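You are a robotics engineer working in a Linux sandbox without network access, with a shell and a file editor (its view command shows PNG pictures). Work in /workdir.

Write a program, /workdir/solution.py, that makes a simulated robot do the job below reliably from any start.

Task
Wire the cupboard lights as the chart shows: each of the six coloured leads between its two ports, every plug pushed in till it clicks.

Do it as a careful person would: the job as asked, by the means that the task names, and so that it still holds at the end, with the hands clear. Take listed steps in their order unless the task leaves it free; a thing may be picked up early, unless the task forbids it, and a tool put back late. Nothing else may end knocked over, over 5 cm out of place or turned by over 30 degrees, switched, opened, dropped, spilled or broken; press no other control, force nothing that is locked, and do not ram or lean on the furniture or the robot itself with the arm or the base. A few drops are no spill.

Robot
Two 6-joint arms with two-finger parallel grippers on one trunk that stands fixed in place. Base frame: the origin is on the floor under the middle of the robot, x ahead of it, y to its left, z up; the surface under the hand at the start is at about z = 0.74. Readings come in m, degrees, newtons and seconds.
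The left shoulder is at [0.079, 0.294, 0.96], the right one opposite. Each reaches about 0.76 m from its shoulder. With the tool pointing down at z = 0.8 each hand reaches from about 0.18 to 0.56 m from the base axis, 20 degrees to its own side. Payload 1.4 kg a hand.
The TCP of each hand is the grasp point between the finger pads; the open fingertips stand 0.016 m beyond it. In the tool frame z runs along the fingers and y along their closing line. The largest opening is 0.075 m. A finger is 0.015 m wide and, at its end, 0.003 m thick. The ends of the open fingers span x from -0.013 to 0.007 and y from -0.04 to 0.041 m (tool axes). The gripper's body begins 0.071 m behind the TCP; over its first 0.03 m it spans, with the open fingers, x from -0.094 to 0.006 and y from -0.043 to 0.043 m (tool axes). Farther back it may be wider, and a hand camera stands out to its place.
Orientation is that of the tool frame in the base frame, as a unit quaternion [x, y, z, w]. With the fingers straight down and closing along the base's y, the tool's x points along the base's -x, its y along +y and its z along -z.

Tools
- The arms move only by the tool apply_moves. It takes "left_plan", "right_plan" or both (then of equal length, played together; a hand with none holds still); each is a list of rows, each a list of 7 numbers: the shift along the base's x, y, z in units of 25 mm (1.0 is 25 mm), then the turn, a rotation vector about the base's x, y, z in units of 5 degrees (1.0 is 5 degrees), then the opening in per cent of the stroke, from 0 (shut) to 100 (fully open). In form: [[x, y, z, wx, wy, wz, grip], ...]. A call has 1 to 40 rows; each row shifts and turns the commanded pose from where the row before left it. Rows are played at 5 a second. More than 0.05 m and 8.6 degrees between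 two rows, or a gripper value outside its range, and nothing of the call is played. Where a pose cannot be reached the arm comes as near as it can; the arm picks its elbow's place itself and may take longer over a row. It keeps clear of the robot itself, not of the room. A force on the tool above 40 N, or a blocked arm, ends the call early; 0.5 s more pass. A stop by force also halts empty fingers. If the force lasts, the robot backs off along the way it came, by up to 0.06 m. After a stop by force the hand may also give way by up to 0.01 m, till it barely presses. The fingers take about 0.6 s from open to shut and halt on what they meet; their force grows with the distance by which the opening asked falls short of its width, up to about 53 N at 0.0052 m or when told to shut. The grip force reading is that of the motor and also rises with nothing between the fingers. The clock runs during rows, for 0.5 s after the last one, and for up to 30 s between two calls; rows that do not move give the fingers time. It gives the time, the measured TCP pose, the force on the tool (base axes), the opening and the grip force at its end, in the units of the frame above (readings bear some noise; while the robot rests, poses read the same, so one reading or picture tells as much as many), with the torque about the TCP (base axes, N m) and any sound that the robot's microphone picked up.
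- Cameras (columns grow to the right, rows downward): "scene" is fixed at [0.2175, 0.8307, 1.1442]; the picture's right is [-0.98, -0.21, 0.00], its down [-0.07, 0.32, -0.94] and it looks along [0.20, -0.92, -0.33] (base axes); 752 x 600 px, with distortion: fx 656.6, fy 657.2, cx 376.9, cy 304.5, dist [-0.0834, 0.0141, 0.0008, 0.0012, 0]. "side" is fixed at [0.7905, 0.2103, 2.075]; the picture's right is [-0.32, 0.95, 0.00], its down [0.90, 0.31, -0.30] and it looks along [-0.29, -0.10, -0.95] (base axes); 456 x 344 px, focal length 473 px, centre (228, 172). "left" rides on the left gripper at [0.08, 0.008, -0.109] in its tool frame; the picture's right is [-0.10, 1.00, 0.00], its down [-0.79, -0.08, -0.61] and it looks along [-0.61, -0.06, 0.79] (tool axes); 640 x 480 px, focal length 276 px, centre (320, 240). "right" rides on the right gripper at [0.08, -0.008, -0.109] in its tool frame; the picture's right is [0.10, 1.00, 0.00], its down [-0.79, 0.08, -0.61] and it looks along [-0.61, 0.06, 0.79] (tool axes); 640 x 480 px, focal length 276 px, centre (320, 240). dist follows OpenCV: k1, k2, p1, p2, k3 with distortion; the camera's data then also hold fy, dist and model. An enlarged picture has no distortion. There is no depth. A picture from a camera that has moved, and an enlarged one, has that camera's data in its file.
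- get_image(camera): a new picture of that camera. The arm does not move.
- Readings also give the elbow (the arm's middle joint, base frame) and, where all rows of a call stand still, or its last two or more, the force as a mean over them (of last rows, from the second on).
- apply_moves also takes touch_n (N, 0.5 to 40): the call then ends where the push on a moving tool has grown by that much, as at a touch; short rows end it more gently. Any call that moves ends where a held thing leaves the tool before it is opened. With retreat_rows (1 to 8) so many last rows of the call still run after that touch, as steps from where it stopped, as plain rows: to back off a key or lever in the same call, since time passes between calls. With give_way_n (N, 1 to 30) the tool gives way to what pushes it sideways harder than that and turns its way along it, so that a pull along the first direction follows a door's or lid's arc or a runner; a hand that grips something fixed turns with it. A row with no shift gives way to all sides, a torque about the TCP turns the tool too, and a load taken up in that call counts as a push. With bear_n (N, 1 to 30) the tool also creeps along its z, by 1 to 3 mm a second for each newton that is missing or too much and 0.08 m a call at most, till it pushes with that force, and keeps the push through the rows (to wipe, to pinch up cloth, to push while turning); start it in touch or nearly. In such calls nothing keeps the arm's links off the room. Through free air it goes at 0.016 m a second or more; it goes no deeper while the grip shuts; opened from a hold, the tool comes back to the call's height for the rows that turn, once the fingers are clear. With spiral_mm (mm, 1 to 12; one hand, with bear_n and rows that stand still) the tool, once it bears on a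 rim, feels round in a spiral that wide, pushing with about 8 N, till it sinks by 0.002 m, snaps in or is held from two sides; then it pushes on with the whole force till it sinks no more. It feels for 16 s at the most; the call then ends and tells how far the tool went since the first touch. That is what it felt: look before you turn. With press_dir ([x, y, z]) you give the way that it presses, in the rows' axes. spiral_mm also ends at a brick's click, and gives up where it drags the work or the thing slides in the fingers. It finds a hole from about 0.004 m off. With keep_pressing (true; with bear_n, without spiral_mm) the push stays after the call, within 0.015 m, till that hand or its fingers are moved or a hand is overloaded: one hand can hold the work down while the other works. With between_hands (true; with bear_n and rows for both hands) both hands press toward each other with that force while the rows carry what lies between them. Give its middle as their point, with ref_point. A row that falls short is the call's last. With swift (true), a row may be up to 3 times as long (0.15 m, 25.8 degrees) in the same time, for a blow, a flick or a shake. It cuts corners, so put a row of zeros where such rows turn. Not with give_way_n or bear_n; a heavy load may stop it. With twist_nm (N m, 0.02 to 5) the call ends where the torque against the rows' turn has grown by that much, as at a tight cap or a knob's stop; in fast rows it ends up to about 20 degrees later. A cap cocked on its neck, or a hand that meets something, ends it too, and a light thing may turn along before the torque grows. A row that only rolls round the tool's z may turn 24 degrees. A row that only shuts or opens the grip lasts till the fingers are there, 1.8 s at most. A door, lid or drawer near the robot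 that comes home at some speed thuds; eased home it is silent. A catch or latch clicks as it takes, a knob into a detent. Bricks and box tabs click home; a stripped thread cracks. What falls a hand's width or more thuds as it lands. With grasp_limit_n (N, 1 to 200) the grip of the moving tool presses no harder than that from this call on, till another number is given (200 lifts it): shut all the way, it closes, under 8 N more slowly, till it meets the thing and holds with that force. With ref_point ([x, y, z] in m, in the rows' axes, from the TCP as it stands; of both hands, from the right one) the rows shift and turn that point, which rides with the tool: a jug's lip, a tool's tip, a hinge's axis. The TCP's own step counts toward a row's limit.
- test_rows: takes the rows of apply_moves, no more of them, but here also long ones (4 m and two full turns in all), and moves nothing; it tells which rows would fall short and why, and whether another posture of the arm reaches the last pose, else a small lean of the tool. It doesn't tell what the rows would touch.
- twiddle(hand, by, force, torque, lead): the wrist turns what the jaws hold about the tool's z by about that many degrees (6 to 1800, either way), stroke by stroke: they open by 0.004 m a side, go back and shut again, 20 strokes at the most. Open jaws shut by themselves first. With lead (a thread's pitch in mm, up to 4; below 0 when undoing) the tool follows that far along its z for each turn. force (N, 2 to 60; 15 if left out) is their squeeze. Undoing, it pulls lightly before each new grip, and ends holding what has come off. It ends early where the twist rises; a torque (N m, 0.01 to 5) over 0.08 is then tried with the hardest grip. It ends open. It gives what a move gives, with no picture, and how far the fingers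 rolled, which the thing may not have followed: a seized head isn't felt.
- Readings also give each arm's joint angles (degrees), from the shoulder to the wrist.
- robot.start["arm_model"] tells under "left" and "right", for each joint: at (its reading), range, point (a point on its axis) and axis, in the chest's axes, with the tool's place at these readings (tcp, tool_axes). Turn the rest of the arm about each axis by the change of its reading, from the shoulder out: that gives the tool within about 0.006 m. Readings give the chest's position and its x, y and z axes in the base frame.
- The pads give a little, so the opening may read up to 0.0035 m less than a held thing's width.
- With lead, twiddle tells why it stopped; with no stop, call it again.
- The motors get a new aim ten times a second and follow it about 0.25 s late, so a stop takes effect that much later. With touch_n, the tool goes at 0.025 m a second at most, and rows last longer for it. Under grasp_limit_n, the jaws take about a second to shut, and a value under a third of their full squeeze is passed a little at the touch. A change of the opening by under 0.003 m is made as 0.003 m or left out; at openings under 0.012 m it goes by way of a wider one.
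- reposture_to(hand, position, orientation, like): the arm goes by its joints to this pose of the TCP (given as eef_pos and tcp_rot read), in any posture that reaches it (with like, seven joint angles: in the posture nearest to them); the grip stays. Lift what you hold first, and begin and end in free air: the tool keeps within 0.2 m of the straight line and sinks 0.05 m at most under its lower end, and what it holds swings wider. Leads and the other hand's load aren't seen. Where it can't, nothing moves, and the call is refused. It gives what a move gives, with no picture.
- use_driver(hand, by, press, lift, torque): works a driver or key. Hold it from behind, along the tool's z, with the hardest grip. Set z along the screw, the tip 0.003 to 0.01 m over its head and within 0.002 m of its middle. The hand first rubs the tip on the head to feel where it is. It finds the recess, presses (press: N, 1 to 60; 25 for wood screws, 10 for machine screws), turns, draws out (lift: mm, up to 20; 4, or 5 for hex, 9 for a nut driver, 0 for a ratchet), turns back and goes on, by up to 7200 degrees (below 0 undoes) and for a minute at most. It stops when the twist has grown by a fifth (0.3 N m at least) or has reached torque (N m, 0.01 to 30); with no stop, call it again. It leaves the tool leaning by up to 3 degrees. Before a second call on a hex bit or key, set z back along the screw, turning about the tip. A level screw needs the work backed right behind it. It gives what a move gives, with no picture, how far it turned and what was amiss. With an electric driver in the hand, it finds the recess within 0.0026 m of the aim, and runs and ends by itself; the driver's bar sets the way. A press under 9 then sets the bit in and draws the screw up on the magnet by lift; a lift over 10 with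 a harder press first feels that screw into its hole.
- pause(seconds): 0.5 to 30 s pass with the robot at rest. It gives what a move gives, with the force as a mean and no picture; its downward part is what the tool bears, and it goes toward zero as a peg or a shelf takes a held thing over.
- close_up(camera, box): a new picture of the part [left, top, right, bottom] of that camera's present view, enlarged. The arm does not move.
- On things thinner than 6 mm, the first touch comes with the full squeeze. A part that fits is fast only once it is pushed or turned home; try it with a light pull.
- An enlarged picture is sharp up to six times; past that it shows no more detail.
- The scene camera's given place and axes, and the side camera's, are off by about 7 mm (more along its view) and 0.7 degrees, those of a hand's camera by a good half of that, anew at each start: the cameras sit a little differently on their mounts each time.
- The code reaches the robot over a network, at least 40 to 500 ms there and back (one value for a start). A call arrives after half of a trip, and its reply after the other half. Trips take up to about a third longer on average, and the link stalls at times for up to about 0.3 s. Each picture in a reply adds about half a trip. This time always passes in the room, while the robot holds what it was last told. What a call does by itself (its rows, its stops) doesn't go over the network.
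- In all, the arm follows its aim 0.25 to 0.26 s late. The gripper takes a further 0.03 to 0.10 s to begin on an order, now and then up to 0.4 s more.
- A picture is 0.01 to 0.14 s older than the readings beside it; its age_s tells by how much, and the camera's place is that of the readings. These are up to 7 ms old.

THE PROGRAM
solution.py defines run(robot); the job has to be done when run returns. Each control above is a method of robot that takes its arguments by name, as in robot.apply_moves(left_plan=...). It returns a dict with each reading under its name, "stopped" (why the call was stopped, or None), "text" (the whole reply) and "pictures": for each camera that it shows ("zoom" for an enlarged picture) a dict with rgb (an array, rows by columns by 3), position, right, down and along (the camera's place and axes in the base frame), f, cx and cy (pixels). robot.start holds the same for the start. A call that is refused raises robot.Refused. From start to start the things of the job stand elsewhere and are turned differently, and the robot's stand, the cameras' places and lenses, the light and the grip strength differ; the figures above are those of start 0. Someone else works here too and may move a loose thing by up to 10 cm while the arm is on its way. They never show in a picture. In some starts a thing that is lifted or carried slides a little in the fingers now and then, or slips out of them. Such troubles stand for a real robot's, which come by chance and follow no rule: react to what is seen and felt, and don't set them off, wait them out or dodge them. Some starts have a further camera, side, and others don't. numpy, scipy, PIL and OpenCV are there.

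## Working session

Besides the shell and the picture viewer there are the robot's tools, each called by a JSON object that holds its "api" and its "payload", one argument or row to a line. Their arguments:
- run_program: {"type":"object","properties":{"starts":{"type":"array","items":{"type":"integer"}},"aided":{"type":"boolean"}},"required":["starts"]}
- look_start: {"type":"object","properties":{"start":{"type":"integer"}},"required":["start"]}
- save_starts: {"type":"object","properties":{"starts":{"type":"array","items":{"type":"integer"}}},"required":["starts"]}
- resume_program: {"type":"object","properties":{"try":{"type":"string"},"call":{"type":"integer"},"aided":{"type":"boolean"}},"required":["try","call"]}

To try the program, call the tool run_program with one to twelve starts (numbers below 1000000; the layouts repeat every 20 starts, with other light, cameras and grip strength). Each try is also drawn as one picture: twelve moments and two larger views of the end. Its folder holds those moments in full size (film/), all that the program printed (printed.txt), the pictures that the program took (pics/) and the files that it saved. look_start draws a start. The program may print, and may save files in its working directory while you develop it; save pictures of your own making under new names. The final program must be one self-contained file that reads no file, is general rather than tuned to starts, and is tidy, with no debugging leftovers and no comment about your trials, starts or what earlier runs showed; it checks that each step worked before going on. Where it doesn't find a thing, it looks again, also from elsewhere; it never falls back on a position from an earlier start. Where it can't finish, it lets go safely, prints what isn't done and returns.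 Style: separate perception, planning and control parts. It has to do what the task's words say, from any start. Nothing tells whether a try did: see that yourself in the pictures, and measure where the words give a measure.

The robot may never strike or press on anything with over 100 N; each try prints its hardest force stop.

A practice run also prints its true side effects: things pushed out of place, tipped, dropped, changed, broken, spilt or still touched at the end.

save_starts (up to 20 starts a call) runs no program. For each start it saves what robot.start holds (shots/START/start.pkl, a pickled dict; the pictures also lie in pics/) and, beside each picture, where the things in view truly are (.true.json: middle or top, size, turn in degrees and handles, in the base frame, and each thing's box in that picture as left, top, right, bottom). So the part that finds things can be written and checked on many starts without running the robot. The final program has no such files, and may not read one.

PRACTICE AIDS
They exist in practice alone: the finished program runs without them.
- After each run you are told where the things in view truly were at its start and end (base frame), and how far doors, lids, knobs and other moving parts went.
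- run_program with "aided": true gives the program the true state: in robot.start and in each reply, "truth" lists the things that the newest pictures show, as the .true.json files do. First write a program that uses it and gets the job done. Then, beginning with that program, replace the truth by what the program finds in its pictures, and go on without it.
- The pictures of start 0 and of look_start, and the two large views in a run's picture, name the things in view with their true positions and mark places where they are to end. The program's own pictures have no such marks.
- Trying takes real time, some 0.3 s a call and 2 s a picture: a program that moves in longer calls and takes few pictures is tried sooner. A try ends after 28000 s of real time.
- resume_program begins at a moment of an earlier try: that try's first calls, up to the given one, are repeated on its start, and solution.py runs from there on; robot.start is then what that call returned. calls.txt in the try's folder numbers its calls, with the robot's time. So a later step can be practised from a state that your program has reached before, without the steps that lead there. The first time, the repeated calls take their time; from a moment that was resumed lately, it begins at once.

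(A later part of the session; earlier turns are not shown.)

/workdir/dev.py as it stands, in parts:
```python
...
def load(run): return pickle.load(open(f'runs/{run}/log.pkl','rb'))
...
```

```bash
cd /workdir && cat src/35_fingers.py src/40_calib.py src/50_plan.py src/60_control.py
```

```text
# --------------------------------------------------------------------------------------
# Perception: the fingertips
# --------------------------------------------------------------------------------------
def finger_apexes(view, tool, gap, backgrounds):
    """The pixels of both fingertips, or None. The brightest of several pictures leaves only
    the fingers dark."""
    brightest = np.max([cv2.GaussianBlur(log_grey(rgb), (0, 0), 0.5) for rgb in backgrounds], axis=0)
    step, apexes = 0.0002, []
    rows, columns = np.mgrid[-80:141, -90:91] * step
    for side in (-1, 1):
        apex = tool((FINGER_APEX + [0, gap / 2, 0]) * [1, side, 1])
        across = tool.R[:, 1]
        down = unit(np.cross(apex - view.pose.p, across))
        down *= np.sign(down @ view.pose.R[:, 1])
        pixels = view.project(apex + columns[..., None] * across + rows[..., None] * down)
        patch = np.exp(sample(brightest, pixels))
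        dark, light = np.percentile(patch[-60:], 10), np.median(patch[:50])
        if light < 1.8 * dark:
            return None
        labels, _ = ndimage.label(ndimage.binary_opening(patch < 0.55 * dark + 0.45 * light, np.ones((5, 5))))
        touching = labels[-1][labels[-1] > 0]
        if not len(touching):
            return None
        finger = labels == np.bincount(touching).argmax()
        top = finger.any(1).argmax()
        if top == 0 or top > 160 or not 0.003 < step * finger[top + 20].sum() < 0.009:
            return None
        column = np.nonzero(finger[top + 3:top + 10])[1].mean()
        apexes.append(view.project(apex + (column - 90) * step * across + (top - 80.5) * step * down))
    return np.array(apexes)


def seat_shift(view, tool, gap, apexes):
    """The shift of the camera, in the tool's axes, that puts the fingertips at these pixels."""
    points = tool((FINGER_APEX + [0, gap / 2, 0]) * [[1, -1, 1], [1, 1, 1]])
    across = [np.eye(3) - np.outer(ray, ray) for ray in unit(view.rays(apexes))]
    camera = np.linalg.solve(sum(across), sum(a @ point for a, point in zip(across, points)))
    return tool.R.T @ (camera - view.pose.p)


# --------------------------------------------------------------------------------------
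# Calibration
# --------------------------------------------------------------------------------------
class Calibration:
    """Where one hand and its camera truly are in the board frame, given the joint readings.

    The unknowns are an offset for each joint, the hand's shift at the end of the arm, the
    camera's turn on the hand and the board's place. They are fitted to all sightings of
    ports; what is left over at the latest sighting is put down to the joints' play.
    """
    OFFSETS, HAND, CAMERA, BOARD = slice(0, 6), slice(6, 9), slice(9, 12), slice(12, 16)
    DOUBT = np.r_[np.radians([1.0, 1.5, 1.5, 2.5, 2.5, 2.5]), [0.006] * 3, np.radians([0.4] * 3),
                  0.1, 0.2, 0.01, 0.3]
    PLAY = np.radians([0.15, 0.08, 0.08, 0.12, 0.15, 0.15])
    PIXEL_DOUBT = 0.001     # radians
    PIVOT = FINGER_APEX * [1, 0, 1]

    def __init__(self, chain, given_seat):
        self.chain, self.given_seat = chain, given_seat
        self.prior = np.r_[np.zeros(12), BOARD_GUESS, 0.0]
        self.state = self.prior.copy()
        self.sightings = []
        self.seat_shift = np.zeros(3)
        self.play = np.zeros(6)

    @property
    def board(self):
        """The board frame in the base frame."""
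        x, y, z, yaw = self.state[self.BOARD]
        return Pose(turn([0, 0, yaw]), np.array([x, y, z]))

    @property
    def hand(self):
        return Pose(np.eye(3), self.state[self.HAND])

    @property
    def seat(self):
        """The camera in the tool frame; its errors turn it about the fingertips."""
        rotation = turn(self.state[self.CAMERA])
        return Pose(rotation, self.PIVOT + self.seat_shift - rotation @ self.PIVOT) @ self.given_seat

    def tool(self, q):
        return self.board.inverse() @ self.chain.forward(q + self.state[self.OFFSETS] + self.play)[0] @ self.hand

    def camera(self, q):
        return self.tool(q) @ self.seat

    def jacobian(self, q):
        """The tool's Jacobian in the board's axes."""
        return np.kron(np.eye(2), self.board.R.T) @ self.chain.forward(q + self.state[self.OFFSETS])[1]

    def target(self, tool):
        """The pose in the base frame at which the arm's end puts the tool there."""
        return self.board @ tool @ self.hand.inverse()

    def joints(self, tool, near):
        """The joint readings at which the tool has this pose."""
        offsets = self.state[self.OFFSETS] + self.play
        return self.chain.inverse(self.target(tool), near + offsets) - offsets

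    def shift_seat(self, shift):
        """The camera is found to sit this much farther on the hand; its own place stays."""
        self.seat_shift += shift
        self.state[self.HAND] -= shift

    def add(self, view, pixels):
        """Take in a sighting of ports, {port: pixel}, and put the view at its fitted pose."""
        flat = (np.array(list(pixels.values())) - view.centre) / view.f
        self.sightings.append((view.q, PORTS[list(pixels)], flat))
        self.play = np.zeros(6)
        for _ in range(8):
            normal = np.diag(self.DOUBT ** -2.0)
            gradient = normal @ (self.prior - self.state)
            for sighting in self.sightings:
                miss, by_state, covariance = self._linearise(*sighting)
                weighed = np.linalg.solve(covariance, np.c_[by_state, miss])
                excess = max(0.0, miss @ weighed[:, -1] / len(miss) - 3) if len(self.sightings) > 4 else 0.0
                normal += by_state.T @ weighed[:, :-1] / (1 + excess / 10)
                gradient += by_state.T @ weighed[:, -1] / (1 + excess / 10)
            step = np.linalg.solve(normal, gradient)
            self.state += step
            if np.abs(step).max() < 1e-3:
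                break
        miss, by_state, covariance = self._linearise(*self.sightings[-1])
        self.play = self.PLAY ** 2 * (by_state[:, self.OFFSETS].T @ np.linalg.solve(covariance, miss))
        view.pose = self.camera(view.q)

    def _linearise(self, q, points, flat):
        """A sighting's miss, how it changes with the unknowns, and its covariance."""
        tool = self.tool(q)
        view = View(None, 1.0, np.zeros(2), q, tool @ self.seat)
        camera, none, up = view.pose.p, np.zeros((3, 3)), np.array([0.0, 0.0, 1.0])
        by_joints = self.jacobian(q)
        by_joints[:3] -= skew(camera - tool(-self.hand.p)) @ by_joints[3:]
        by_hand = np.block([[tool.R, -skew(camera - tool(self.PIVOT)) @ tool.R], [none, tool.R]])
        by_board = np.c_[np.r_[-self.board.R.T, none], np.r_[-np.cross(up, camera), -up]]
        by_state = view.pixel_jacobian(points) @ np.hstack([by_joints, by_hand, by_board])
        by_play = by_state[:, self.OFFSETS] * self.PLAY
        miss = (flat - view.project(points)).ravel()
        return miss, by_state, by_play @ by_play.T + self.PIXEL_DOUBT ** 2 * np.eye(len(miss))


# --------------------------------------------------------------------------------------
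# Planning
# --------------------------------------------------------------------------------------
GRASP_PITCH = 35.0      # the fingers' front edges then stand upright, clear of the devices
PAD_TIP = np.array([0.002, 0.0, 0.016])
STANDOFF = 0.014


def pinch_pose(point, yaw, pitch=GRASP_PITCH):
    """The tool's pose with the fingertips on either side of a point."""
    axes = tool_axes(yaw, pitch)
    return Pose(axes, point - axes @ PAD_TIP)


def grasp_pose(plug):
    return pinch_pose(plug([-0.004, 0, 0]) + [0, 0, 0.001 - BODY_WIDTH / 2], plug.yaw)


def overview_pose(x, y):
    """The tool's pose from which its camera sees the table from this point onward."""
    return Pose(tool_axes(0, 0), np.array([x + 0.095, y, 0.16]))


def loop_of(colour):
    """Points of the loop in which a lead will lie once both its plugs are in."""
    left, right = (PORTS[port, 1] for port in CHART[colour])
    depth = 0.215 - 0.28 * (left - right)
    angles = np.linspace(0, np.pi, 120)
    across, along = np.sign(np.cos(angles)) * np.abs(np.cos(angles)) ** 0.7, np.sin(angles) ** 0.7
    return np.c_[-depth * along, (left + right) / 2 + (left - right) / 2 * across]


def next_lead(lying, seated, setbacks):
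    """The lead to go on with: one that is half done, else the first of the order in which
    the finished loops cover the fewest plugs that still lie about."""
    todo = [colour for colour, ports in CHART.items() if not seated.issuperset(ports)]
    if not todo:
        return None
    fewest = min(setbacks[colour] // 3 for colour in todo)
    fresh = [colour for colour in todo if setbacks[colour] // 3 == fewest]
    for colour in fresh:
        if seated.intersection(CHART[colour]):
            return colour
    covering = {(a, b): sum(np.exp(-(np.linalg.norm(loop_of(a) - plug.p[:2], axis=1).min() / 0.022) ** 2)
                            for plug in lying[b])
                for a, b in itertools.permutations(todo, 2)}
    orders = [order for order in itertools.permutations(todo) if order[0] in fresh]
    return min(orders, key=lambda order: sum(covering[pair] for pair in itertools.combinations(order, 2)))[0]


def plug_choices(colour, plugs, seated):
    """(cost, plug, port) for each loose plug. It is best to begin with the plug whose way
    leads off from the other one, which else ends up underneath it."""
    ports = [port for port in CHART[colour] if port not in seated]
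    if len(plugs) < 2:
        return [(0.0, plug, min(ports, key=lambda port: abs(PORTS[port, 1] - plug.p[1]))) for plug in plugs]
    left, right = sorted(plugs, key=lambda plug: -plug.p[1])
    return [(right.p[1] - PORTS[ports[0], 1], left, ports[0]), (PORTS[ports[1], 1] - left.p[1], right, ports[1])]


def spiral(radius, pitch=0.0015):
    """Offsets in the plane of the devices' fronts, winding out from the middle."""
    turns = np.arange(1, 8 * round(radius / pitch) + 1) / 8
    return pitch * turns[:, None] * np.c_[0 * turns, np.cos(2 * np.pi * turns), np.sin(2 * np.pi * turns)]


# --------------------------------------------------------------------------------------
# Control: one arm
# --------------------------------------------------------------------------------------
def camera_pose(picture):
    axes = np.array([picture["right"], picture["down"], picture["along"]], float).T
    return Pose(turn(rotvec_of(axes)), np.array(picture["position"], float))


class Setback(Exception):
    """A step did not work out."""


class Arm:
    """One arm, moved and seen in the board frame.

    Each joint is a spring with friction between its aim and its reading. The aims are kept
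    track of, so that they can lead the joints by their friction and by the load to be borne.
    """
    STIFFNESS = np.array([80.0, 80.0, 80.0, 13.5, 13.5, 13.5])       # N m per radian
    STICTION = np.radians([0.17, 0.75, 0.5, 0.45, 0.3, 0.3])
    SHAKE = np.radians([0.5, 1.3, 1.2, -1.0, 0.7, 0.7])
    FADING = (1.15, -1.1, -1.05, 1.0, 0.95, -0.9, -0.85, 0.8, 0.75, -0.7, -0.65, 0.55, 0.5, -0.4, 0.0)
    MOST_LEAD = (0.105, np.radians(19))     # with the aim farther ahead, the arm counts as blocked

    def __init__(self, robot, side):
        self.robot, self.side = robot, side
        self.sign = 1 if side == "left" else -1
        self.chain = Chain(robot.start, side)
        seat = self.chain.tool.inverse() @ camera_pose(robot.start["pictures"][side])
        self.calibration = Calibration(self.chain, seat)
        self.aim = self.chain.home.copy()
        self.aim_known = True
        self.opening = STROKE
        self.clicked = False
        self._take(robot.start)

    def _take(self, reply):
        axes = Rotation.from_quat(reply[self.side + "_tcp_rot"]).as_matrix()
        angles = np.radians(reply[self.side + "_joint angles"])[Chain.JOINTS]
        self.q = self.chain.inverse(Pose(axes, np.array(reply[self.side + "_eef_pos"])), angles)
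        self.gap = reply[self.side + "_finger_gap"]
        self.clicked |= any(line.startswith("heard") and ("snap" in line or "click" in line)
                            for line in reply["text"].splitlines())

    @property
    def tool(self):
        return self.calibration.tool(self.q)

    def joints_for(self, tool):
        """The joint readings for a pose of the tool, or None if it is out of reach."""
        target = self.calibration.board @ tool
        offset = target.p - self.chain.points[0]
        bearing = np.arctan2(offset[1], offset[0])
        q = self.chain.inverse(target, np.r_[bearing, np.radians([30, 115, 0, 90]), bearing])
        return q - self.calibration.state[Calibration.OFFSETS] if self.chain.reaches(target, q) else None

    def look(self, at=None, zoom=1.0):
        """A picture from the hand's camera, enlarged around a point if one is given."""
        if at is None:
            picture = self.robot.get_image(camera=self.side)["pictures"][self.side]
        else:
            whole = self.view_of(self.robot.start["pictures"][self.side])
            half = whole.centre / zoom
            middle = np.clip(whole.project(at), half, 2 * whole.centre - half)
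            box = [int(round(v)) for v in (*(middle - half), *(middle + half))]
            picture = self.robot.close_up(camera=self.side, box=box)["pictures"]["zoom"]
        self.q = self.chain.inverse(camera_pose(picture) @ self.calibration.given_seat.inverse(), self.q)
        return self.view_of(picture)

    def view_of(self, picture):
        centre = np.array([picture["cx"], picture["cy"]], float)
        return View(np.ascontiguousarray(picture["rgb"]), picture["f"], centre, self.q, self.calibration.camera(self.q))

    def play(self, aims):
        """Send the joints' aims, a row for each, or several where the step is long."""
        steps = [self.aim]
        for q in aims:
            twist = self.chain.forward(steps[-1])[0].twist_to(self.chain.forward(q)[0])
            steps += list(np.linspace(steps[-1], q, steps_for(twist, 0.04) + 1)[1:])
        grip = float(np.clip(100 * self.opening / STROKE, 0, 100))
        for first in range(0, len(steps) - 1, 40):
            poses = [self.chain.forward(q)[0] for q in steps[first:first + 41]]
            twists = [a.twist_to(b) for a, b in zip(poses, poses[1:])]
            rows = [[*map(float, t[:3] / 0.025), *map(float, np.degrees(t[3:]) / 5), grip] for t in twists]
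            reply = self.robot.apply_moves(**{self.side + "_plan": rows})
            self._take(reply)
            if reply["stopped"]:
                self.aim, self.aim_known = self.q.copy(), False
                raise Setback(reply["stopped"])
            self.aim = steps[first + len(rows)]

    def move(self, *goals, step=0.035, settle=False):
        """Go along straight lines through the goals. Settling shakes the joints ever less,
        which ends their sticking."""
        aims, start = [self.aim], self.calibration.tool(self.aim)
        for goal in goals:
            twist = start.twist_to(goal)
            for share in np.linspace(0, 1, steps_for(twist, step) + 1)[1:]:
                aims.append(self.calibration.joints(start.nudged(share * twist), aims[-1]))
            start = goal
        if settle:
            aims += [aims[-1] + share * self.SHAKE for share in self.FADING]
        self.play(aims[1:] + aims[-1:])

    def steer(self, goals, push=0.0, at=np.zeros(3)):
        """Take small, exact steps through the goals, pushing toward the board at a point of the tool."""
        aims, last = [], self.q
        for goal in goals:
            q = self.calibration.joints(goal, last)
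            friction = self.STICTION * np.clip((q - last) / np.radians(0.1), -1, 1)
            aims.append(q + friction + self._lead_for(q, push, goal.R @ at))
            last = q
        self.play([(self.aim + aims[0]) / 2] + aims + aims[-1:])

    def _lead_for(self, q, push, lever):
        """How far the aims must lead for a push. What the soft wrist cannot bear is made up
        by a downward part, which brings the force's line nearer to the wrist."""
        jacobian = self.calibration.jacobian(q)
        for down in np.linspace(0.15, 0.8, 40):
            force = push * np.array([1.0, 0.0, -down])
            lead = jacobian.T @ np.r_[force, np.cross(lever, force)] / self.STIFFNESS
            if np.all(np.linalg.norm((jacobian @ lead).reshape(2, 3), axis=1) < self.MOST_LEAD):
                break
        return lead

    def grip(self, opening):
        self.opening = opening
        self.play([self.aim] * 2)

    def regain_aim(self):
        """After a stop the aim is known only roughly: in free air, set it anew."""
        if self.aim_known:
            return
        pose = self.chain.forward(self.aim)[0]
        try:
            self._take(self.robot.reposture_to(
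                hand=self.side, position=pose.p.tolist(), orientation=Rotation.from_matrix(pose.R).as_quat().tolist(),
                like=np.insert(np.degrees(self.aim), 2, 0.0).tolist()))
        except self.robot.Refused:
            return
        self.aim_known = True
```

```bash
cd /workdir && cat src/65_skills.py src/70_job.py dev_tail.py tail_exp.py dev.py summ.py
```

```text
# --------------------------------------------------------------------------------------
# Control: what a hand does
# --------------------------------------------------------------------------------------
TRAVEL_HEIGHT = 0.10
ROW_MIDDLE = PORTS[[0, -1], 1].mean()


def at_height(pose, height):
    return pose.shifted([0, 0, height - pose.p[2]])


class Hand:
    """The steps of the job, as one hand takes them. Each raises Setback if it fails."""
    # x, y from the row's middle toward the arm's own side, z, yaw toward that side, pitch
    SURVEY = ((-0.14, 0.10, 0.13, 0, 45), (-0.13, -0.02, 0.13, -10, 45), (-0.08, 0.05, 0.10, 15, 40),
              (-0.07, 0.22, 0.09, 0, 30), (-0.09, 0.15, 0.16, -20, 15), (-0.17, 0.20, 0.11, -10, 30))

    def __init__(self, robot, side):
        self.arm = Arm(robot, side)
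        self.table = None
        self.parked = False

    def strain(self, *poses):
        """How awkward these poses of the tool are for the arm; infinite if one is out of reach."""
        readings = [self.arm.joints_for(pose) for pose in poses]
        if any(q is None for q in readings):
            return np.inf
        return max(abs(q[0]) + 2 * max(0.0, np.radians(70) - q[2]) for q in readings)

    def within_reach(self, pose):
        """The pose itself, or else one on the way from it to the middle of the arm's range."""
        easy = self.arm.calibration.board.inverse()([0.36, 0.25 * self.arm.sign, 0.0])
        for share in np.linspace(0, 1, 21):
            nearer = pose.shifted(share * (easy - pose.p) * [1, 1, 0])
            q = self.arm.joints_for(nearer)
            if q is not None and q[2] > np.radians(35):
                return nearer
        raise Setback("a pose is out of reach")

    def travel(self, goal, step=0.035, settle=False):
        """Go up, across above the leads, and down."""
        arm, self.parked = self.arm, False
        start = arm.calibration.tool(arm.aim)
        up = [at_height(start, TRAVEL_HEIGHT)] if start.p[2] < TRAVEL_HEIGHT - 0.005 else []
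        over = [at_height(goal, TRAVEL_HEIGHT)] if goal.p[2] < TRAVEL_HEIGHT else []
        arm.move(*up, *over, goal, step=step, settle=settle)

    def park(self):
        if not self.parked:
            rest = Pose(tool_axes(0, 0), np.array([0.30, 0.42 * self.arm.sign, TABLE_Z + 0.26]))
            self.travel(self.arm.calibration.board.inverse() @ rest)
            self.parked = True

    def calibrate(self):
        """Look at the row of ports from several sides, then at the hand's own fingertips."""
        arm, calibration = self.arm, self.arm.calibration
        backgrounds = [arm.robot.start["pictures"][arm.side]["rgb"]]
        seen = None
        for count, (x, y, z, yaw, pitch) in enumerate(self.SURVEY * 3):
            aside = (0.0, -0.05, 0.05)[count // len(self.SURVEY)]
            place = np.array([x, ROW_MIDDLE + arm.sign * y + aside, z])
            self.travel(self.within_reach(Pose(tool_axes(arm.sign * yaw, pitch), place)))
            calibration.local[:] = 0
            view = arm.look()
            backgrounds.append(view.rgb)
            ports = track_ports(view, range(len(PORTS)), 0.012) if calibration.sightings else {}
            if len(ports) < 4:
                ports = identify_ports(view)
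            if ports:
                calibration.add(view, ports)
                seen = view, ports
            if len(calibration.sightings) >= len(self.SURVEY):
                tool = calibration.tool(view.q)
                view.pose = calibration.camera(view.q)
                apexes = finger_apexes(view, tool, arm.gap, backgrounds)
                if apexes is not None:
                    calibration.set_seat(calibration.state[6:9] + seat_shift(view, tool, arm.gap, apexes))
                    calibration.add(*seen)
                    return
        raise Setback(f"the {arm.side} hand could not be calibrated against the ports")

    def map_of(self, view, seated):
        hidden = hand_mask(view, self.arm.tool, self.arm.gap, 0.003)
        hidden |= plug_mask(view, [seated_plug(port) for port in seated], 0.003 * view.f / 0.3)
        return TableMap(view, hidden, self.table)

    def overview(self, x, y, seated):
        self.arm.opening = STROKE
        self.travel(self.within_reach(overview_pose(x, y)))
        self.arm.regain_aim()
        view = self.arm.look()
        table = table_colour(view, hand_mask(view, self.arm.tool, self.arm.gap, 0.003))
        self.table = self.table if table is None else table
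        if self.table is None:
            raise Setback("the table is not in sight")
        return self.map_of(view, seated)

    def pick(self, colour, plug, seated):
        """Take a plug off the table. Returns its pose in the tool's frame."""
        arm = self.arm
        arm.opening = 0.034
        self.travel(grasp_pose(plug).shifted([0, 0, 0.045]))
        view = arm.look(plug.p, 2.5)
        close = self.map_of(view, seated)
        matches = [pose for rating, pose in close.plugs(colour)
                   if rating > 0.4 and np.linalg.norm(pose.p - plug.p) < 0.015]
        if not matches:
            raise Setback(f"the {colour} plug is not where it was")
        plug, _ = fit_plug(view, close.picture_shares[colour], matches[0], np.array([0.003, 0.003, 1e-4, 0.01, 0.01, 0.15]))
        grasp = grasp_pose(plug)
        arm.opening = 0.026
        arm.move(grasp.shifted([0, 0, 0.04]), grasp.shifted([0, 0, 0.02]), step=0.01)
        arm.steer([grasp.shifted([0, 0, height]) for height in (0.016, 0.012, 0.008, 0.004)])
        arm.steer([grasp])
        if np.linalg.norm(arm.tool.p - grasp.p) > 0.0015:
            arm.steer([grasp])
        arm.grip(0.0)
        held = arm.tool.inverse() @ plug
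        if not 0.0105 < arm.gap < 0.0135:
            raise Setback(f"the fingers did not shut on the {colour} plug")
        return Pose(tool_axes(0, GRASP_PITCH).T, held.p * [1, 0, 1])

    def sight(self, colour, port, held):
        """In front of a port, see where the port is and how the plug sits in the fingers."""
        arm = self.arm
        view = arm.look((arm.tool @ held)(pin_tip(colour)), 3.0)
        ports = track_ports(view, [port], 0.006)
        if ports:
            arm.calibration.add(view, ports)
        doubt = np.array([0.0015, 0.001, 0.0015, 0.02, 0.04, 0.02])
        plug, support = fit_plug(view, colour_shares(view.rgb, self.table)[colour], arm.tool @ held, doubt,
                                 (0.003, 0.002, 0.0015, 0.001, 0.001))
        return arm.tool.inverse() @ plug if support > 0.4 else held

    def plug_in(self, colour, port, held):
        """Carry a plug to its port and push it in till it clicks."""
        arm = self.arm
        front = plug_at(port, colour, [-STANDOFF, 0, -0.002]) @ held.inverse()
        self.travel(front.shifted([-0.03, 0, 0.015]), step=0.02)
        for radius in (0.003, 0.006, 0.0075):
            arm.move(plug_at(port, colour, [-STANDOFF, 0, -0.002]) @ held.inverse(), step=0.01, settle=True)
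            if arm.gap < 0.0105:
                raise Setback(f"the {colour} plug has left the fingers")
            held = self.sight(colour, port, held)
            if self.push_home(colour, port, held, radius):
                return
        raise Setback(f"the {colour} plug does not go into {PORT_NAMES[port]}")

    def push_home(self, colour, port, held, radius):
        """Touch the port with the pin, feel round for the hole, and push ever harder."""
        arm, pin = self.arm, held(pin_tip(colour))

        def steer(tips, push=0.0):
            arm.steer([plug_at(port, colour, tip) @ held.inverse() for tip in tips], push, pin)
            return arm.tool(pin) - PORTS[port]

        arm.clicked = False
        steer([[-0.009, 0, 0], [-0.006, 0, 0]])
        steer([[-0.003, 0, 0]])
        tip = steer([[0, 0, 0], [0.002, 0, 0]])
        tip = steer([[tip[0], 0, 0]], 2.0)
        mouth = steer(spiral(radius) + [tip[0], 0, 0], 3.0)
        tip = mouth
        for push in (8, 13, 17, 21, 25, 28, 31):
            tip = steer([[tip[0], mouth[1], mouth[2]]] * 2, push)
            if arm.clicked or (push >= 17 and tip[0] - mouth[0] < 0.0003 * push):
                break
        steer([[tip[0] - 0.0002 * push, mouth[1], mouth[2]]] * 2)
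        return arm.clicked

    def let_go(self):
        """Open the fingers a little and draw them up and back."""
        arm = self.arm
        arm.grip(0.024)
        tool = arm.tool
        arm.move(tool.shifted([-0.004, 0, 0.03]), at_height(tool.shifted([-0.02, 0, 0]), TRAVEL_HEIGHT), step=0.015)


# --------------------------------------------------------------------------------------
# The job
# --------------------------------------------------------------------------------------
class Job:
    def __init__(self, robot):
        self.hands = [Hand(robot, side) for side in ("left", "right")]
        self.seated = set()
        self.lying = {colour: [] for colour in CHART}
        self.setbacks = dict.fromkeys(CHART, 0)

    def use(self, hand):
        for other in self.hands:
            if other is not hand:
                other.park()
        return hand

    def loose_ends(self, colour):
        return sum(port not in self.seated for port in CHART[colour])

    def look_over(self, x, y, hand=None):
        """Look down on the table, and note the plugs that lie there."""
        hand = hand or self.hands[int(self.hands[0].arm.calibration.board([0, y, 0])[1] < 0)]
        table = self.use(hand).overview(x, y, self.seated)
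        for colour in CHART:
            if self.loose_ends(colour):
                found = [pose for rating, pose in table.plugs(colour) if rating > 0.5 and abs(pose.p[1] - y) < 0.25]
                kept = [pose for pose in self.lying[colour] if abs(pose.p[1] - y) > 0.25]
                self.lying[colour] = (found + kept)[:self.loose_ends(colour)]
            else:
                self.lying[colour] = []
        return table

    def work_on(self, colour):
        known = self.lying[colour] or [seated_plug(port) for port in CHART[colour]]
        y = np.mean([pose.p[1] for pose in known])
        for x, aside in ((-0.27, 0), (-0.2, 0.08), (-0.33, -0.08)):
            table = self.look_over(x, y + aside)
            if len(self.lying[colour]) == self.loose_ends(colour):
                break
        options = []
        for cost, plug, port in plug_choices(colour, self.lying[colour], self.seated):
            for hand in self.hands:
                strain = hand.strain(grasp_pose(plug), grasp_pose(seated_plug(port)))
                options.append((cost + 0.01 * strain, plug, port, hand))
        cost, plug, port, hand = min(options, key=lambda option: option[0], default=(np.inf,) * 4)
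        if cost == np.inf:
            raise Setback(f"no {colour} plug can be taken")
        self.use(hand)
        if hand.table is None:
            hand.overview(-0.27, plug.p[1], self.seated)
        try:
            held = hand.pick(colour, plug, self.seated)
            hand.plug_in(colour, port, held)
            self.seated.add(port)
            self.lying[colour] = [pose for pose in self.lying[colour] if pose is not plug]
        finally:
            hand.let_go()

    def run(self):
        for hand in self.hands[::-1]:
            self.use(hand).calibrate()
            self.look_over(-0.27, ROW_MIDDLE + 0.2 * hand.arm.sign, hand)
        while (colour := next_lead(self.lying, self.seated, self.setbacks)) and self.setbacks[colour] < 3:
            try:
                self.work_on(colour)
            except Setback as setback:
                print(setback)
                self.setbacks[colour] += 1
        for hand in self.hands:
            self.look_over(-0.27, ROW_MIDDLE + 0.2 * hand.arm.sign, hand)
        for hand in self.hands:
            hand.park()
        print("not done:", [PORT_NAMES[port] for port in range(len(PORTS)) if port not in self.seated])


def run(robot):
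    Job(robot).run()


# ---- development logging ----
import pickle,sys,time,functools,traceback
LOG=[];TXT=open('log.txt','w');CTX={}
np.set_printoptions(precision=4,suppress=True,linewidth=200)
def pack(v):
    if isinstance(v,View): return dict(v.__dict__,pose=(v.pose.R,v.pose.p),rgb=cv2.imencode('.png',v.rgb)[1])
    if isinstance(v,Pose): return (v.R,v.p)
    return v
def keep(tag,**kw): LOG.append(dict(tag=tag,n=CTX.get('n',0),**{k:pack(v) for k,v in kw.items()}))
def say(*a): print('[%d]'%CTX.get('n',0),*a,file=TXT,flush=True)
def mm(v): return (np.asarray(v)*1e3).round(1)
def wrap(owner,name):
    def deco(f):
        old=getattr(owner,name) if owner else globals()[name]
        g=lambda *a,**k:f(old,*a,**k)
        setattr(owner,name,g) if owner else globals().__setitem__(name,g)
    return deco
class Counted:
    def __init__(s,r): s.r=r
    def __getattr__(s,k):
        v=getattr(s.r,k)
        if k in('start','Refused'): return v
        def f(**kw):
            CTX['n']=CTX.get('n',0)+1;return v(**kw)
        return f
@wrap(Arm,'_take')
def _(old,self,reply):
    old(self,reply);self.reply=reply
    for l in reply['text'].split('\n'):
        if l.startswith(('heard','stopped')): say('   *',l)
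@wrap(Arm,'play')
def _(old,self,aims):
    q0=self.q.copy()
    try: old(self,aims)
    finally: keep('call',side=self.side,aims=np.array(aims),q0=q0,q=self.q.copy(),F=self.reply[self.side+'_ft_force'],T=self.reply[self.side+'_ft_torque'],gap=self.gap,tool=self.tool)
@wrap(Arm,'look')
def _(old,self,*a,**k):
    v=old(self,*a,**k);CTX['view']=v;return v
@wrap(Arm,'steer')
def _(old,self,goals,push=0.0,at=np.zeros(3)):
    old(self,goals,push,at)
    if 'port' in CTX and np.any(at): say('   push %4.1f'%push,'tip',mm(self.tool(at)-PORTS[CTX['port']]),'goal',mm(goals[-1](at)-PORTS[CTX['port']]),'F',self.reply[self.side+'_ft_force']);keep('push',push=push,tip=self.tool(at)-PORTS[CTX['port']],clicked=self.clicked,port=CTX['port'],rows=len(goals))
    else: say('   steer err',mm(self.tool.p-goals[-1].p))
@wrap(Calibration,'add')
def _(old,self,view,px):
    t=self.tool(view.q);old(self,view,px);say('  ports',list(px),mm(self.tool(view.q).p-t.p))
@wrap(Calibration,'set_seat')
def _(old,self,sh):
    say('ring seat',mm(self.state[6:9]),'finger seat',mm(sh),'board',self.state[12:],'offs',np.degrees(self.state[:6]).round(1));old(self,sh)
@wrap(None,'fit_plug')
def _(old,view,share,prior,*a,**k):
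    p,s=old(view,share,prior,*a,**k);t=prior.twist_to(p);say('  fit',mm(t[:3]),np.degrees(t[3:]).round(1),'support %.2f'%s)
    keep('fit',v=view,prior=prior,plug=p,support=s,colour=CTX.get('colour'),stage=CTX.get('stage'),table=CTX['hand'].table,tool=CTX['hand'].arm.tool,gap=CTX['hand'].arm.gap,port=CTX.get('port'));return p,s
@wrap(Job,'look_over')
def _(old,self,x,y,hand=None):
    m=old(self,x,y,hand);h=hand or [h for h in self.hands if not h.parked][0]
    keep('over',v=m.view,seated=set(self.seated),table=h.table,tool=h.arm.tool,gap=h.arm.gap,lying={c:[pack(p) for p in l] for c,l in self.lying.items()})
    say('over',h.arm.side,'y %.0f'%(y*1e3),' '.join('%s:%s'%(c,';'.join('%.0f,%.0f,%.0f'%(p.p[0]*1e3,p.p[1]*1e3,p.yaw) for p in l)) for c,l in self.lying.items() if l));return m
@wrap(Hand,'pick')
def _(old,self,colour,plug,*a):
    CTX.update(colour=colour,stage='hover',hand=self);CTX.pop('port',0);say('PICK',self.arm.side,colour,mm(plug.p),round(plug.yaw))
    try: h=old(self,colour,plug,*a)
    except Setback: keep('fail',v=CTX['view'],colour=colour,plug=plug,table=self.table,tool=self.arm.tool,gap=self.arm.gap);say('  gap',self.arm.gap);raise
    say('  held',mm(h.p),'gap',self.arm.gap);return h
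@wrap(Hand,'plug_in')
def _(old,self,colour,port,*a):
    CTX.update(port=port,stage='front',tries=0);say('PLUG',colour,port);old(self,colour,port,*a);say('  SEATED',port,'tries',CTX['tries'])
@wrap(Hand,'push_home')
def _(old,self,colour,port,held,*a):
    CTX['tries']+=1;ok=old(self,colour,port,held,*a)
    if HOME_PICS or not ok:
        v=self.arm.look((self.arm.tool@held)(pin_tip(colour)),3.0);keep('home' if ok else 'miss',v=v,colour=colour,port=port,plug=self.arm.tool@held,table=self.table,tool=self.arm.tool,gap=self.arm.gap)
    return ok
@wrap(Job,'work_on')
def _(old,self,colour):
    try: old(self,colour)
    except Setback as e: say('SETBACK',colour,e);raise
HOME_PICS=True
_run=run
def run(robot):
    try: _run(Counted(robot))
    finally: pickle.dump(LOG,open('log.pkl','wb'))

def main(robot):
    hands=[Hand(robot,s) for s in('left','right')]
    rng=np.random.default_rng(1)
    for hand in hands[::-1]:
        other=hands[hand is hands[0]];other.park()
        arm=hand.arm;cal=arm.calibration;S=arm.sign
        if other.arm.calibration.sightings: cal.state[12:]=cal.prior[12:]=other.arm.calibration.state[12:];cal.prior[14]=TABLE_Z
        def shot(tag,**kw):
            cal.local[:]=0;v=arm.look()
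            px=track_ports(v,range(12),0.012) if len(cal.sightings)>0 else {}
            if len(px)<4 and len(cal.sightings)<3: px=identify_ports(v)
            keep('shot',kind=tag,v=v,side=arm.side,px=px,gap=arm.gap,aim=arm.aim.copy(),**kw)
            if len(px)>2: cal.add(v,px)
            return v
        def go(x,y,z,yaw,pitch,**kw): hand.travel(hand.within_reach(Pose(tool_axes(yaw,pitch),np.array([x,y,z]))),**kw)
        for x,y,z,yaw,pitch in ((-.17,.1,.13,0,40),)+Hand.SURVEY:
            go(x,ROW_MIDDLE+S*y,z,S*yaw,pitch);shot('survey')
        # fingers against the table
        go(-.2,ROW_MIDDLE+S*.25,.12,0,0)
        for gap in(.075,.06,.045,.03,.015,0):
            arm.grip(gap);v=arm.look();z=arm.look(arm.tool(FINGER_APEX),2.0 if gap>.04 else 4.0);keep('fing',v=v,z=z,side=arm.side,gap=arm.gap,tool=arm.tool)
        arm.grip(.012)
        first=True
        for port in ((0,1,2,3,4,5,6,7,8) if S>0 else (11,10,9,8,7,6,5,4,3)):
            g=grasp_pose(plug_at(port,'red',[-STANDOFF,0,-.002]))
            if hand.strain(g)>1.2: continue
            if first: hand.travel(g.shifted([-.03,0,.015]));first=False
            else: arm.move(g.shifted([-.03,0,.015]))
            arm.move(g,step=.01,settle=True);shot('front',port=port)
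            z=arm.look(PORTS[port],2.0);keep('shot',kind='frontzoom',v=z,side=arm.side,px=track_ports(z,range(12),.005),gap=arm.gap,aim=arm.aim.copy(),port=port)
        arm.grip(.034)
        for k in range(14):
            pl=lying_plug(rng.uniform(-.2,-.06),ROW_MIDDLE+S*rng.uniform(-.1,.35),rng.uniform(-50,50))
            g=grasp_pose(pl).shifted([0,0,.035])
            if hand.strain(g)>1.2: continue
            hand.travel(g);shot('hover')
        keep('cal',side=arm.side,state=cal.state.copy(),seat=cal.given_seat,start={k:robot.start[k] for k in('arm_model','chest position')})
def run(robot):
    try: main(Counted(robot))
    finally: pickle.dump(LOG,open('log.pkl','wb'))
import pickle,time,sys,glob,json
exec(''.join(open(f).read() for f in sorted(glob.glob('src/[0-9]*.py'))))
from mont import mont
np.set_printoptions(precision=4,suppress=True,linewidth=200)
def campose(p): return Pose(turn(rotvec_of(np.array([p['right'],p['down'],p['along']]).T)),np.array(p['position']))
def draw_plug(im,view,pose,col=(255,255,255),k=1,colour=None):
    for pts in (BODY_POINTS,SLEEVE_POINTS):
        h=cv2.convexHull(np.round((view.project(pose(pts))*k-0.5)*16).astype(np.int32));cv2.polylines(im,[h],True,col,1,cv2.LINE_AA,4)
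    if colour:
        t=view.project(pose(pin_tip(colour)-[PIN_RADIUS[colour],0,0]))*k-0.5;r=PIN_RADIUS[colour]*view.f*k/np.linalg.norm(pose(pin_tip(colour))-view.pose.p)
        cv2.circle(im,(int(t[0]*16),int(t[1]*16)),int(r*16),col,1,cv2.LINE_AA,4)
def mkview(d): return View(d['rgb'],d['f'],d['centre'],d['q'],Pose(*d['pose']))
def mkview(d):
    rgb=d['rgb'] if d['rgb'].ndim==3 else cv2.imdecode(d['rgb'],1)
    return View(rgb,d['f'],d['centre'],d['q'],Pose(*d['pose']))
def load(run): return pickle.load(open(f'runs/{run}/log.pkl','rb'))
def topview(v,y0=0.13,y1=-0.77,x0=0.06,x1=-0.3,step=0.001):
    x,y=np.meshgrid(np.arange(x0,x1,-step),np.arange(y0,y1,-step),indexing='ij');P=np.stack([x,y,0*x+0.005],-1)
    im=sample(v.rgb,v.project(P),outside=0)[...,::-1].copy();f=lambda p:(int((y0-p[1])/step),int((x0-p[0])/step))
    return im,f
def bright(im): return np.clip((im/255.)**0.7*255,0,255).astype(np.uint8)
import sys,re
for run in sys.argv[1:]:
    print('==',run);out=[];cur=''
    for l in open(f'/workdir/runs/{run}/log.txt'):
        l=re.sub(r' +',' ',l.rstrip()).replace('[ ','[')
        if 'ring seat' in l: print(l[:150])
        if 'PICK' in l or 'DRAG' in l or 'SHOVE' in l:
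            if cur: print(cur)
            cur=l.replace('PICK ','')
        elif ' fit ' in l: cur+=' |f'+l.split('fit')[1].replace('support ','s')
        elif 'PLUG' in l: cur+=' ->'+l.split()[-1]
        elif ' push ' in l:
            p=float(l.split()[2]);t=l.split('tip ')[1].split(' goal')[0]
            if p==3: cur+=' m'+t
            if p>3: last=p
        elif 'heard' in l: cur+=' *'+l.split('heard: ')[1]
        elif 'SEATED' in l: cur+=' OK%d'%last
        elif 'SETBACK' in l: print(cur,'\n   !!',l[:110]);cur=''
        elif ' gap ' in l and 'held' not in l: cur+=' gap'+l.split('gap')[1]
        elif 'NOTE' in l: cur+=' <'+l.split('NOTE ')[1]+'>'
    print(cur)
```

```bash
cd /workdir && python - <<'E'
import json,glob
d=json.load(open(sorted(glob.glob('shots/0/pics/*scene*.true.json')+glob.glob('shots/0/*scene*.true.json'))[0]))
for t in (d if isinstance(d,list) else d.get('things',d)): print(t)
E
ls runs; sed -n 1,60p runs/011_*3*/log.txt 2>/dev/null | cut -c1-170
```

```text
{'name': 'red lead', 'centre': [0.323, 0.278, 0.743], 'corners': [[0.403, 0.327, 0.746], [0.253, 0.284, 0.742], [0.257, 0.243, 0.742], [0.416, 0.268, 0.746]], 'top_z': 0.747, 'box': [288, 478, 457, 523]}
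{'name': 'red plug', 'centre': [0.424, 0.331, 0.746], 'size': [0.013, 0.013, 0.048], 'yaw': -77.0, 'tilt': 90, 'foot_top_z': [0.74, 0.753], 'box': [239, 507, 289, 525]}
{'name': 'red plug', 'centre': [0.437, 0.273, 0.746], 'size': [0.013, 0.013, 0.048], 'yaw': -77.0, 'tilt': 90, 'foot_top_z': [0.74, 0.753], 'box': [249, 472, 295, 488]}
{'name': 'black lead', 'centre': [0.36, 0.193, 0.744], 'corners': [[0.447, 0.223, 0.746], [0.292, 0.214, 0.742], [0.292, 0.17, 0.743], [0.449, 0.165, 0.746]], 'top_z': 0.747, 'box': [281, 427, 432, 473]}
{'name': 'black plug', 'centre': [0.471, 0.224, 0.746], 'size': [0.013, 0.013, 0.052], 'yaw': -88.0, 'tilt': 90, 'foot_top_z': [0.74, 0.753], 'box': [237, 444, 282, 460]}
{'name': 'black plug', 'centre': [0.473, 0.164, 0.747], 'size': [0.013, 0.013, 0.052], 'yaw': -93.0, 'tilt': 90, 'foot_top_z': [0.74, 0.753], 'box': [255, 419, 297, 434]}
{'name': 'blue lead', 'centre': [0.35, 0.129, 0.744], 'corners': [[0.309, 0.185, 0.745], [0.281, 0.151, 0.746], [0.402, 0.058, 0.746], [0.441, 0.097, 0.746]], 'top_z': 0.747, 'box': [317, 393, 438, 454]}
{'name': 'blue plug', 'centre': [0.46, 0.086, 0.746], 'size': [0.013, 0.013, 0.048], 'yaw': -121.0, 'tilt': 90, 'foot_top_z': [0.74, 0.753], 'box': [293, 390, 320, 407]}
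{'name': 'blue plug', 'centre': [0.42, 0.047, 0.746], 'size': [0.013, 0.013, 0.048], 'yaw': -123.0, 'tilt': 90, 'foot_top_z': [0.74, 0.753], 'box': [330, 381, 356, 396]}
{'name': 'yellow lead', 'centre': [0.328, -0.052, 0.743], 'corners': [[0.415, -0.021, 0.746], [0.26, -0.03, 0.742], [0.266, -0.075, 0.742], [0.416, -0.081, 0.746]], 'top_z': 0.747, 'box': [359, 352, 474, 381]}
{'name': 'yellow plug', 'centre': [0.437, -0.021, 0.746], 'size': [0.013, 0.013, 0.048], 'yaw': -89.0, 'tilt': 90, 'foot_top_z': [0.74, 0.753], 'box': [327, 361, 359, 373]}
{'name': 'yellow plug', 'centre': [0.438, -0.081, 0.746], 'size': [0.013, 0.013, 0.048], 'yaw': -89.0, 'tilt': 90, 'foot_top_z': [0.74, 0.753], 'box': [338, 346, 368, 357]}
{'name': 'green lead', 'centre': [0.263, -0.192, 0.744], 'corners': [[0.33, -0.126, 0.746], [0.194, -0.201, 0.741], [0.211, -0.241, 0.744], [0.355, -0.181, 0.747]], 'top_z': 0.748, 'box': [417, 326, 518, 347]}
{'name': 'green plug', 'centre': [0.349, -0.117, 0.746], 'size': [0.013, 0.013, 0.048], 'yaw': -64.0, 'tilt': 90, 'foot_top_z': [0.74, 0.753], 'box': [398, 342, 428, 353]}
{'name': 'green plug', 'centre': [0.375, -0.172, 0.747], 'size': [0.013, 0.013, 0.048], 'yaw': -66.0, 'tilt': 89, 'foot_top_z': [0.74, 0.754], 'box': [389, 328, 417, 339]}
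{'name': 'purple lead', 'centre': [0.298, -0.241, 0.743], 'corners': [[0.254, -0.185, 0.742], [0.234, -0.226, 0.742], [0.355, -0.314, 0.746], [0.389, -0.264, 0.746]], 'top_z': 0.747, 'box': [404, 306, 493, 340]}
002_start1
003_start0
004_start0
005_start0
005_start3
006_start0
006_start3
007_start0
008_start0
009_start0
009_start3
010_start3
011_start0
011_start3
011_start5
011_start6
012_start0
012_start5
012_start6
[3]   ports [0, 1, 2, 3, 4, 5, 6, 7, 8, 9, 10] [21.8 78.   4.7]
[5]   ports [1, 2, 3, 4, 5, 6, 7, 8, 9] [2.7 0.6 0.3]
[7]   ports [2, 3, 4, 5, 6, 7, 8, 9, 10] [ 2.4  3.7 -1. ]
[9]   ports [5, 6, 7, 8, 9, 10, 11] [-0.9 -2.   1.8]
[11]   ports [5, 7, 8, 9, 10, 11] [ 1.4 -0.5 -3.1]
[13]   ports [5, 8, 9, 11] [-0.4 -0.4  0.9]
[13] ring seat [ 4.9 -0.6 -5.3] finger seat [ 2.8  1.9 -0.9] board [0.5425 0.2347 0.738  0.0054] offs [-0.  -0.3  0.6 -2.2 -1.1 -2.6]
[13]   ports [5, 8, 9, 11] [-3.8 -3.   1.7]
[15] over right y -514 blue:-87,-290,0 green:-156,-517,0;-159,-458,0 yellow:-88,-328,10;-90,-388,10 purple:-110,-678,20;-129,-621,20
[18]   ports [0, 1, 2, 3, 4, 5, 6, 7, 8] [29.8 79.9 -4.6]
[20]   ports [2, 3, 4, 5, 6, 7, 8, 9, 10] [-3.2  1.1 -2.7]
[22]   ports [1, 2, 3, 4, 5, 6, 7, 8] [ 3. -6.  1.]
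[24]   ports [0, 1, 3, 4, 5, 6] [-1.  -1.1  1.2]
[26]   ports [0, 1, 2, 3, 4, 5] [0.3 1.3 0.2]
[28]   ports [0, 1, 2, 3, 5, 6] [0.3 0.4 0.4]
[28] ring seat [ 3.7  3.4 -2.7] finger seat [1.8 0.1 2.7] board [0.5289 0.2499 0.7366 0.0165] offs [-0.   0.7  0.2  2.   3.1 -0.4]
[28]   ports [0, 1, 2, 3, 5, 6] [-3.9  3.6  2.8]
[30] over left y -114 black:-106,-143,-10 red:-91,18,0 blue:-85,-288,0 green:-156,-517,0;-159,-458,0 yellow:-87,-325,10;-90,-388,10 purple:-110,-678,20;-129,-621,20
[33] over right y -488 black:-106,-143,-10 red:-91,18,0 blue:-86,-290,0 green:-159,-458,0;-156,-518,0 yellow:-88,-328,10 purple:-109,-678,20;-128,-621,20
[33] PICK right green [-159.  -458.     6.5] 0
[35]   fit [ 0.7  1.3 -0. ] [0.  0.  2.5] support 0.83
[37]    steer err [-0.5 -1.4 -1.5]
[38]    steer err [-0.5 -0.2  1.9]
[39]    steer err [-0.1 -1.   2.1]
[40]   held [-2.6 -0.  15. ] gap 0.0121
[40] PLUG green 6
[43]   ports [6] [-0.5 -1.4 -2.5]
[43]   fit [ 1.6 -0.2  0.2] [-0.   2.8  0.1] support 0.84
[44]    push  0.0 tip [-10.4  -1.8  -4.4] goal [-6.  0.  0.] F [-2.1, -0.6, 1.7]
[45]    push  0.0 tip [-2.4  0.3 -0.1] goal [-3.  0.  0.] F [-2.0, -2.0, 2.3]
[46]    push  0.0 tip [-1.1 -1.1 -2.2] goal [2. 0. 0.] F [-3.7, -1.5, 0.6]
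[47]    push  2.0 tip [ 0.9 -0.8 -0. ] goal [-1.1  0.   0. ] F [2.4, 1.0, -1.8]
[48]    push  3.0 tip [1.9 0.6 0.5] goal [0.9 3.  0. ] F [-2.2, -2.0, -3.8]
[49]    push  8.0 tip [ 4.8 -2.   0.2] goal [1.9 0.6 0.5] F [-4.8, -0.5, -1.1]
[50]    push 13.0 tip [ 8.  -2.4  0.7] goal [4.8 0.6 0.5] F [-11.5, -0.8, -1.3]
[51]    push 17.0 tip [10.3 -2.8  1.2] goal [8.  0.6 0.5] F [-15.7, -2.1, -0.5]
[52]    * heard: snap
[52]    push 21.0 tip [14.2 -3.1  0.9] goal [10.3  0.6  0.5] F [-18.3, -0.5, 3.0]
[53]    push  0.0 tip [ 9.7 -0.1 -0.5] goal [10.   0.6  0.5] F [1.0, 0.0, 0.4]
[54]   SEATED 6 tries 1
[58] over right y -518 black:-106,-143,-10 red:-91,18,0 blue:-86,-293,0 green:-144,-516,-60 yellow:-91,-391,10;-87,-330,10 purple:-112,-679,20;-131,-622,20
[58] PICK right green [-144.  -516.     6.5] -60
[60]   fit [-0.3  0.6 -0. ] [ 0.1  0.1 -0.7] support 0.69
[62]    steer err [-2.3  0.3 -1.1]
[63]    steer err [1.1 0.9 1.5]
[64]    steer err [1.  1.2 1.5]
[65]   held [-3.9 -0.  15.3] gap 0.0121
[65] PLUG green 9
[68]   fit [ 1.2 -0.5 -0.1] [-0.2  1.9  0.3] support 0.76
[69]    push  0.0 tip [-8.9  0.8 -0.8] goal [-6.  0.  0.] F [-3.1, -0.6, 1.0]
[70]    push  0.0 tip [-3.8 -0.2  0.4] goal [-3.  0.  0.] F [-2.6, -0.3, -0.2]
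[71]    push  0.0 tip [ 0.   1.3 -0.9] goal [2. 0. 0.] F [-3.1, -0.6, 1.1]
[72]    push  2.0 tip [ 0.5  0.6 -0.6] goal [0. 0. 0.] F [0.2, 0.4, -1.9]
[73]    push  3.0 tip [0.6 3.1 0.5] goal [0.5 3.  0. ] F [-2.0, 0.4, -3.0]
[74]    push  8.0 tip [1.4 2.3 1.1] goal [0.6 3.1 0.5] F [-4.6, -1.4, -0.4]
[75]    push 13.0 tip [2.7 0.8 1.7] goal [1.4 3.1 0.5] F [-8.3, -0.1, -1.7]
[76]    push 17.0 tip [3.3 0.7 1.9] goal [2.7 3.1 0.5] F [-15.1, -2.0, 0.6]
[77]    push  0.0 tip [-5.5  1.6 -4.6] goal [-0.1  3.1  0.5] F [0.3, -0.4, -0.9]
[80]   ports [9] [0.4 0.6 0.6]
[80]   fit [ 0.7  0.1 -0.2] [-0.2  0.4  0.4] support 0.76
```

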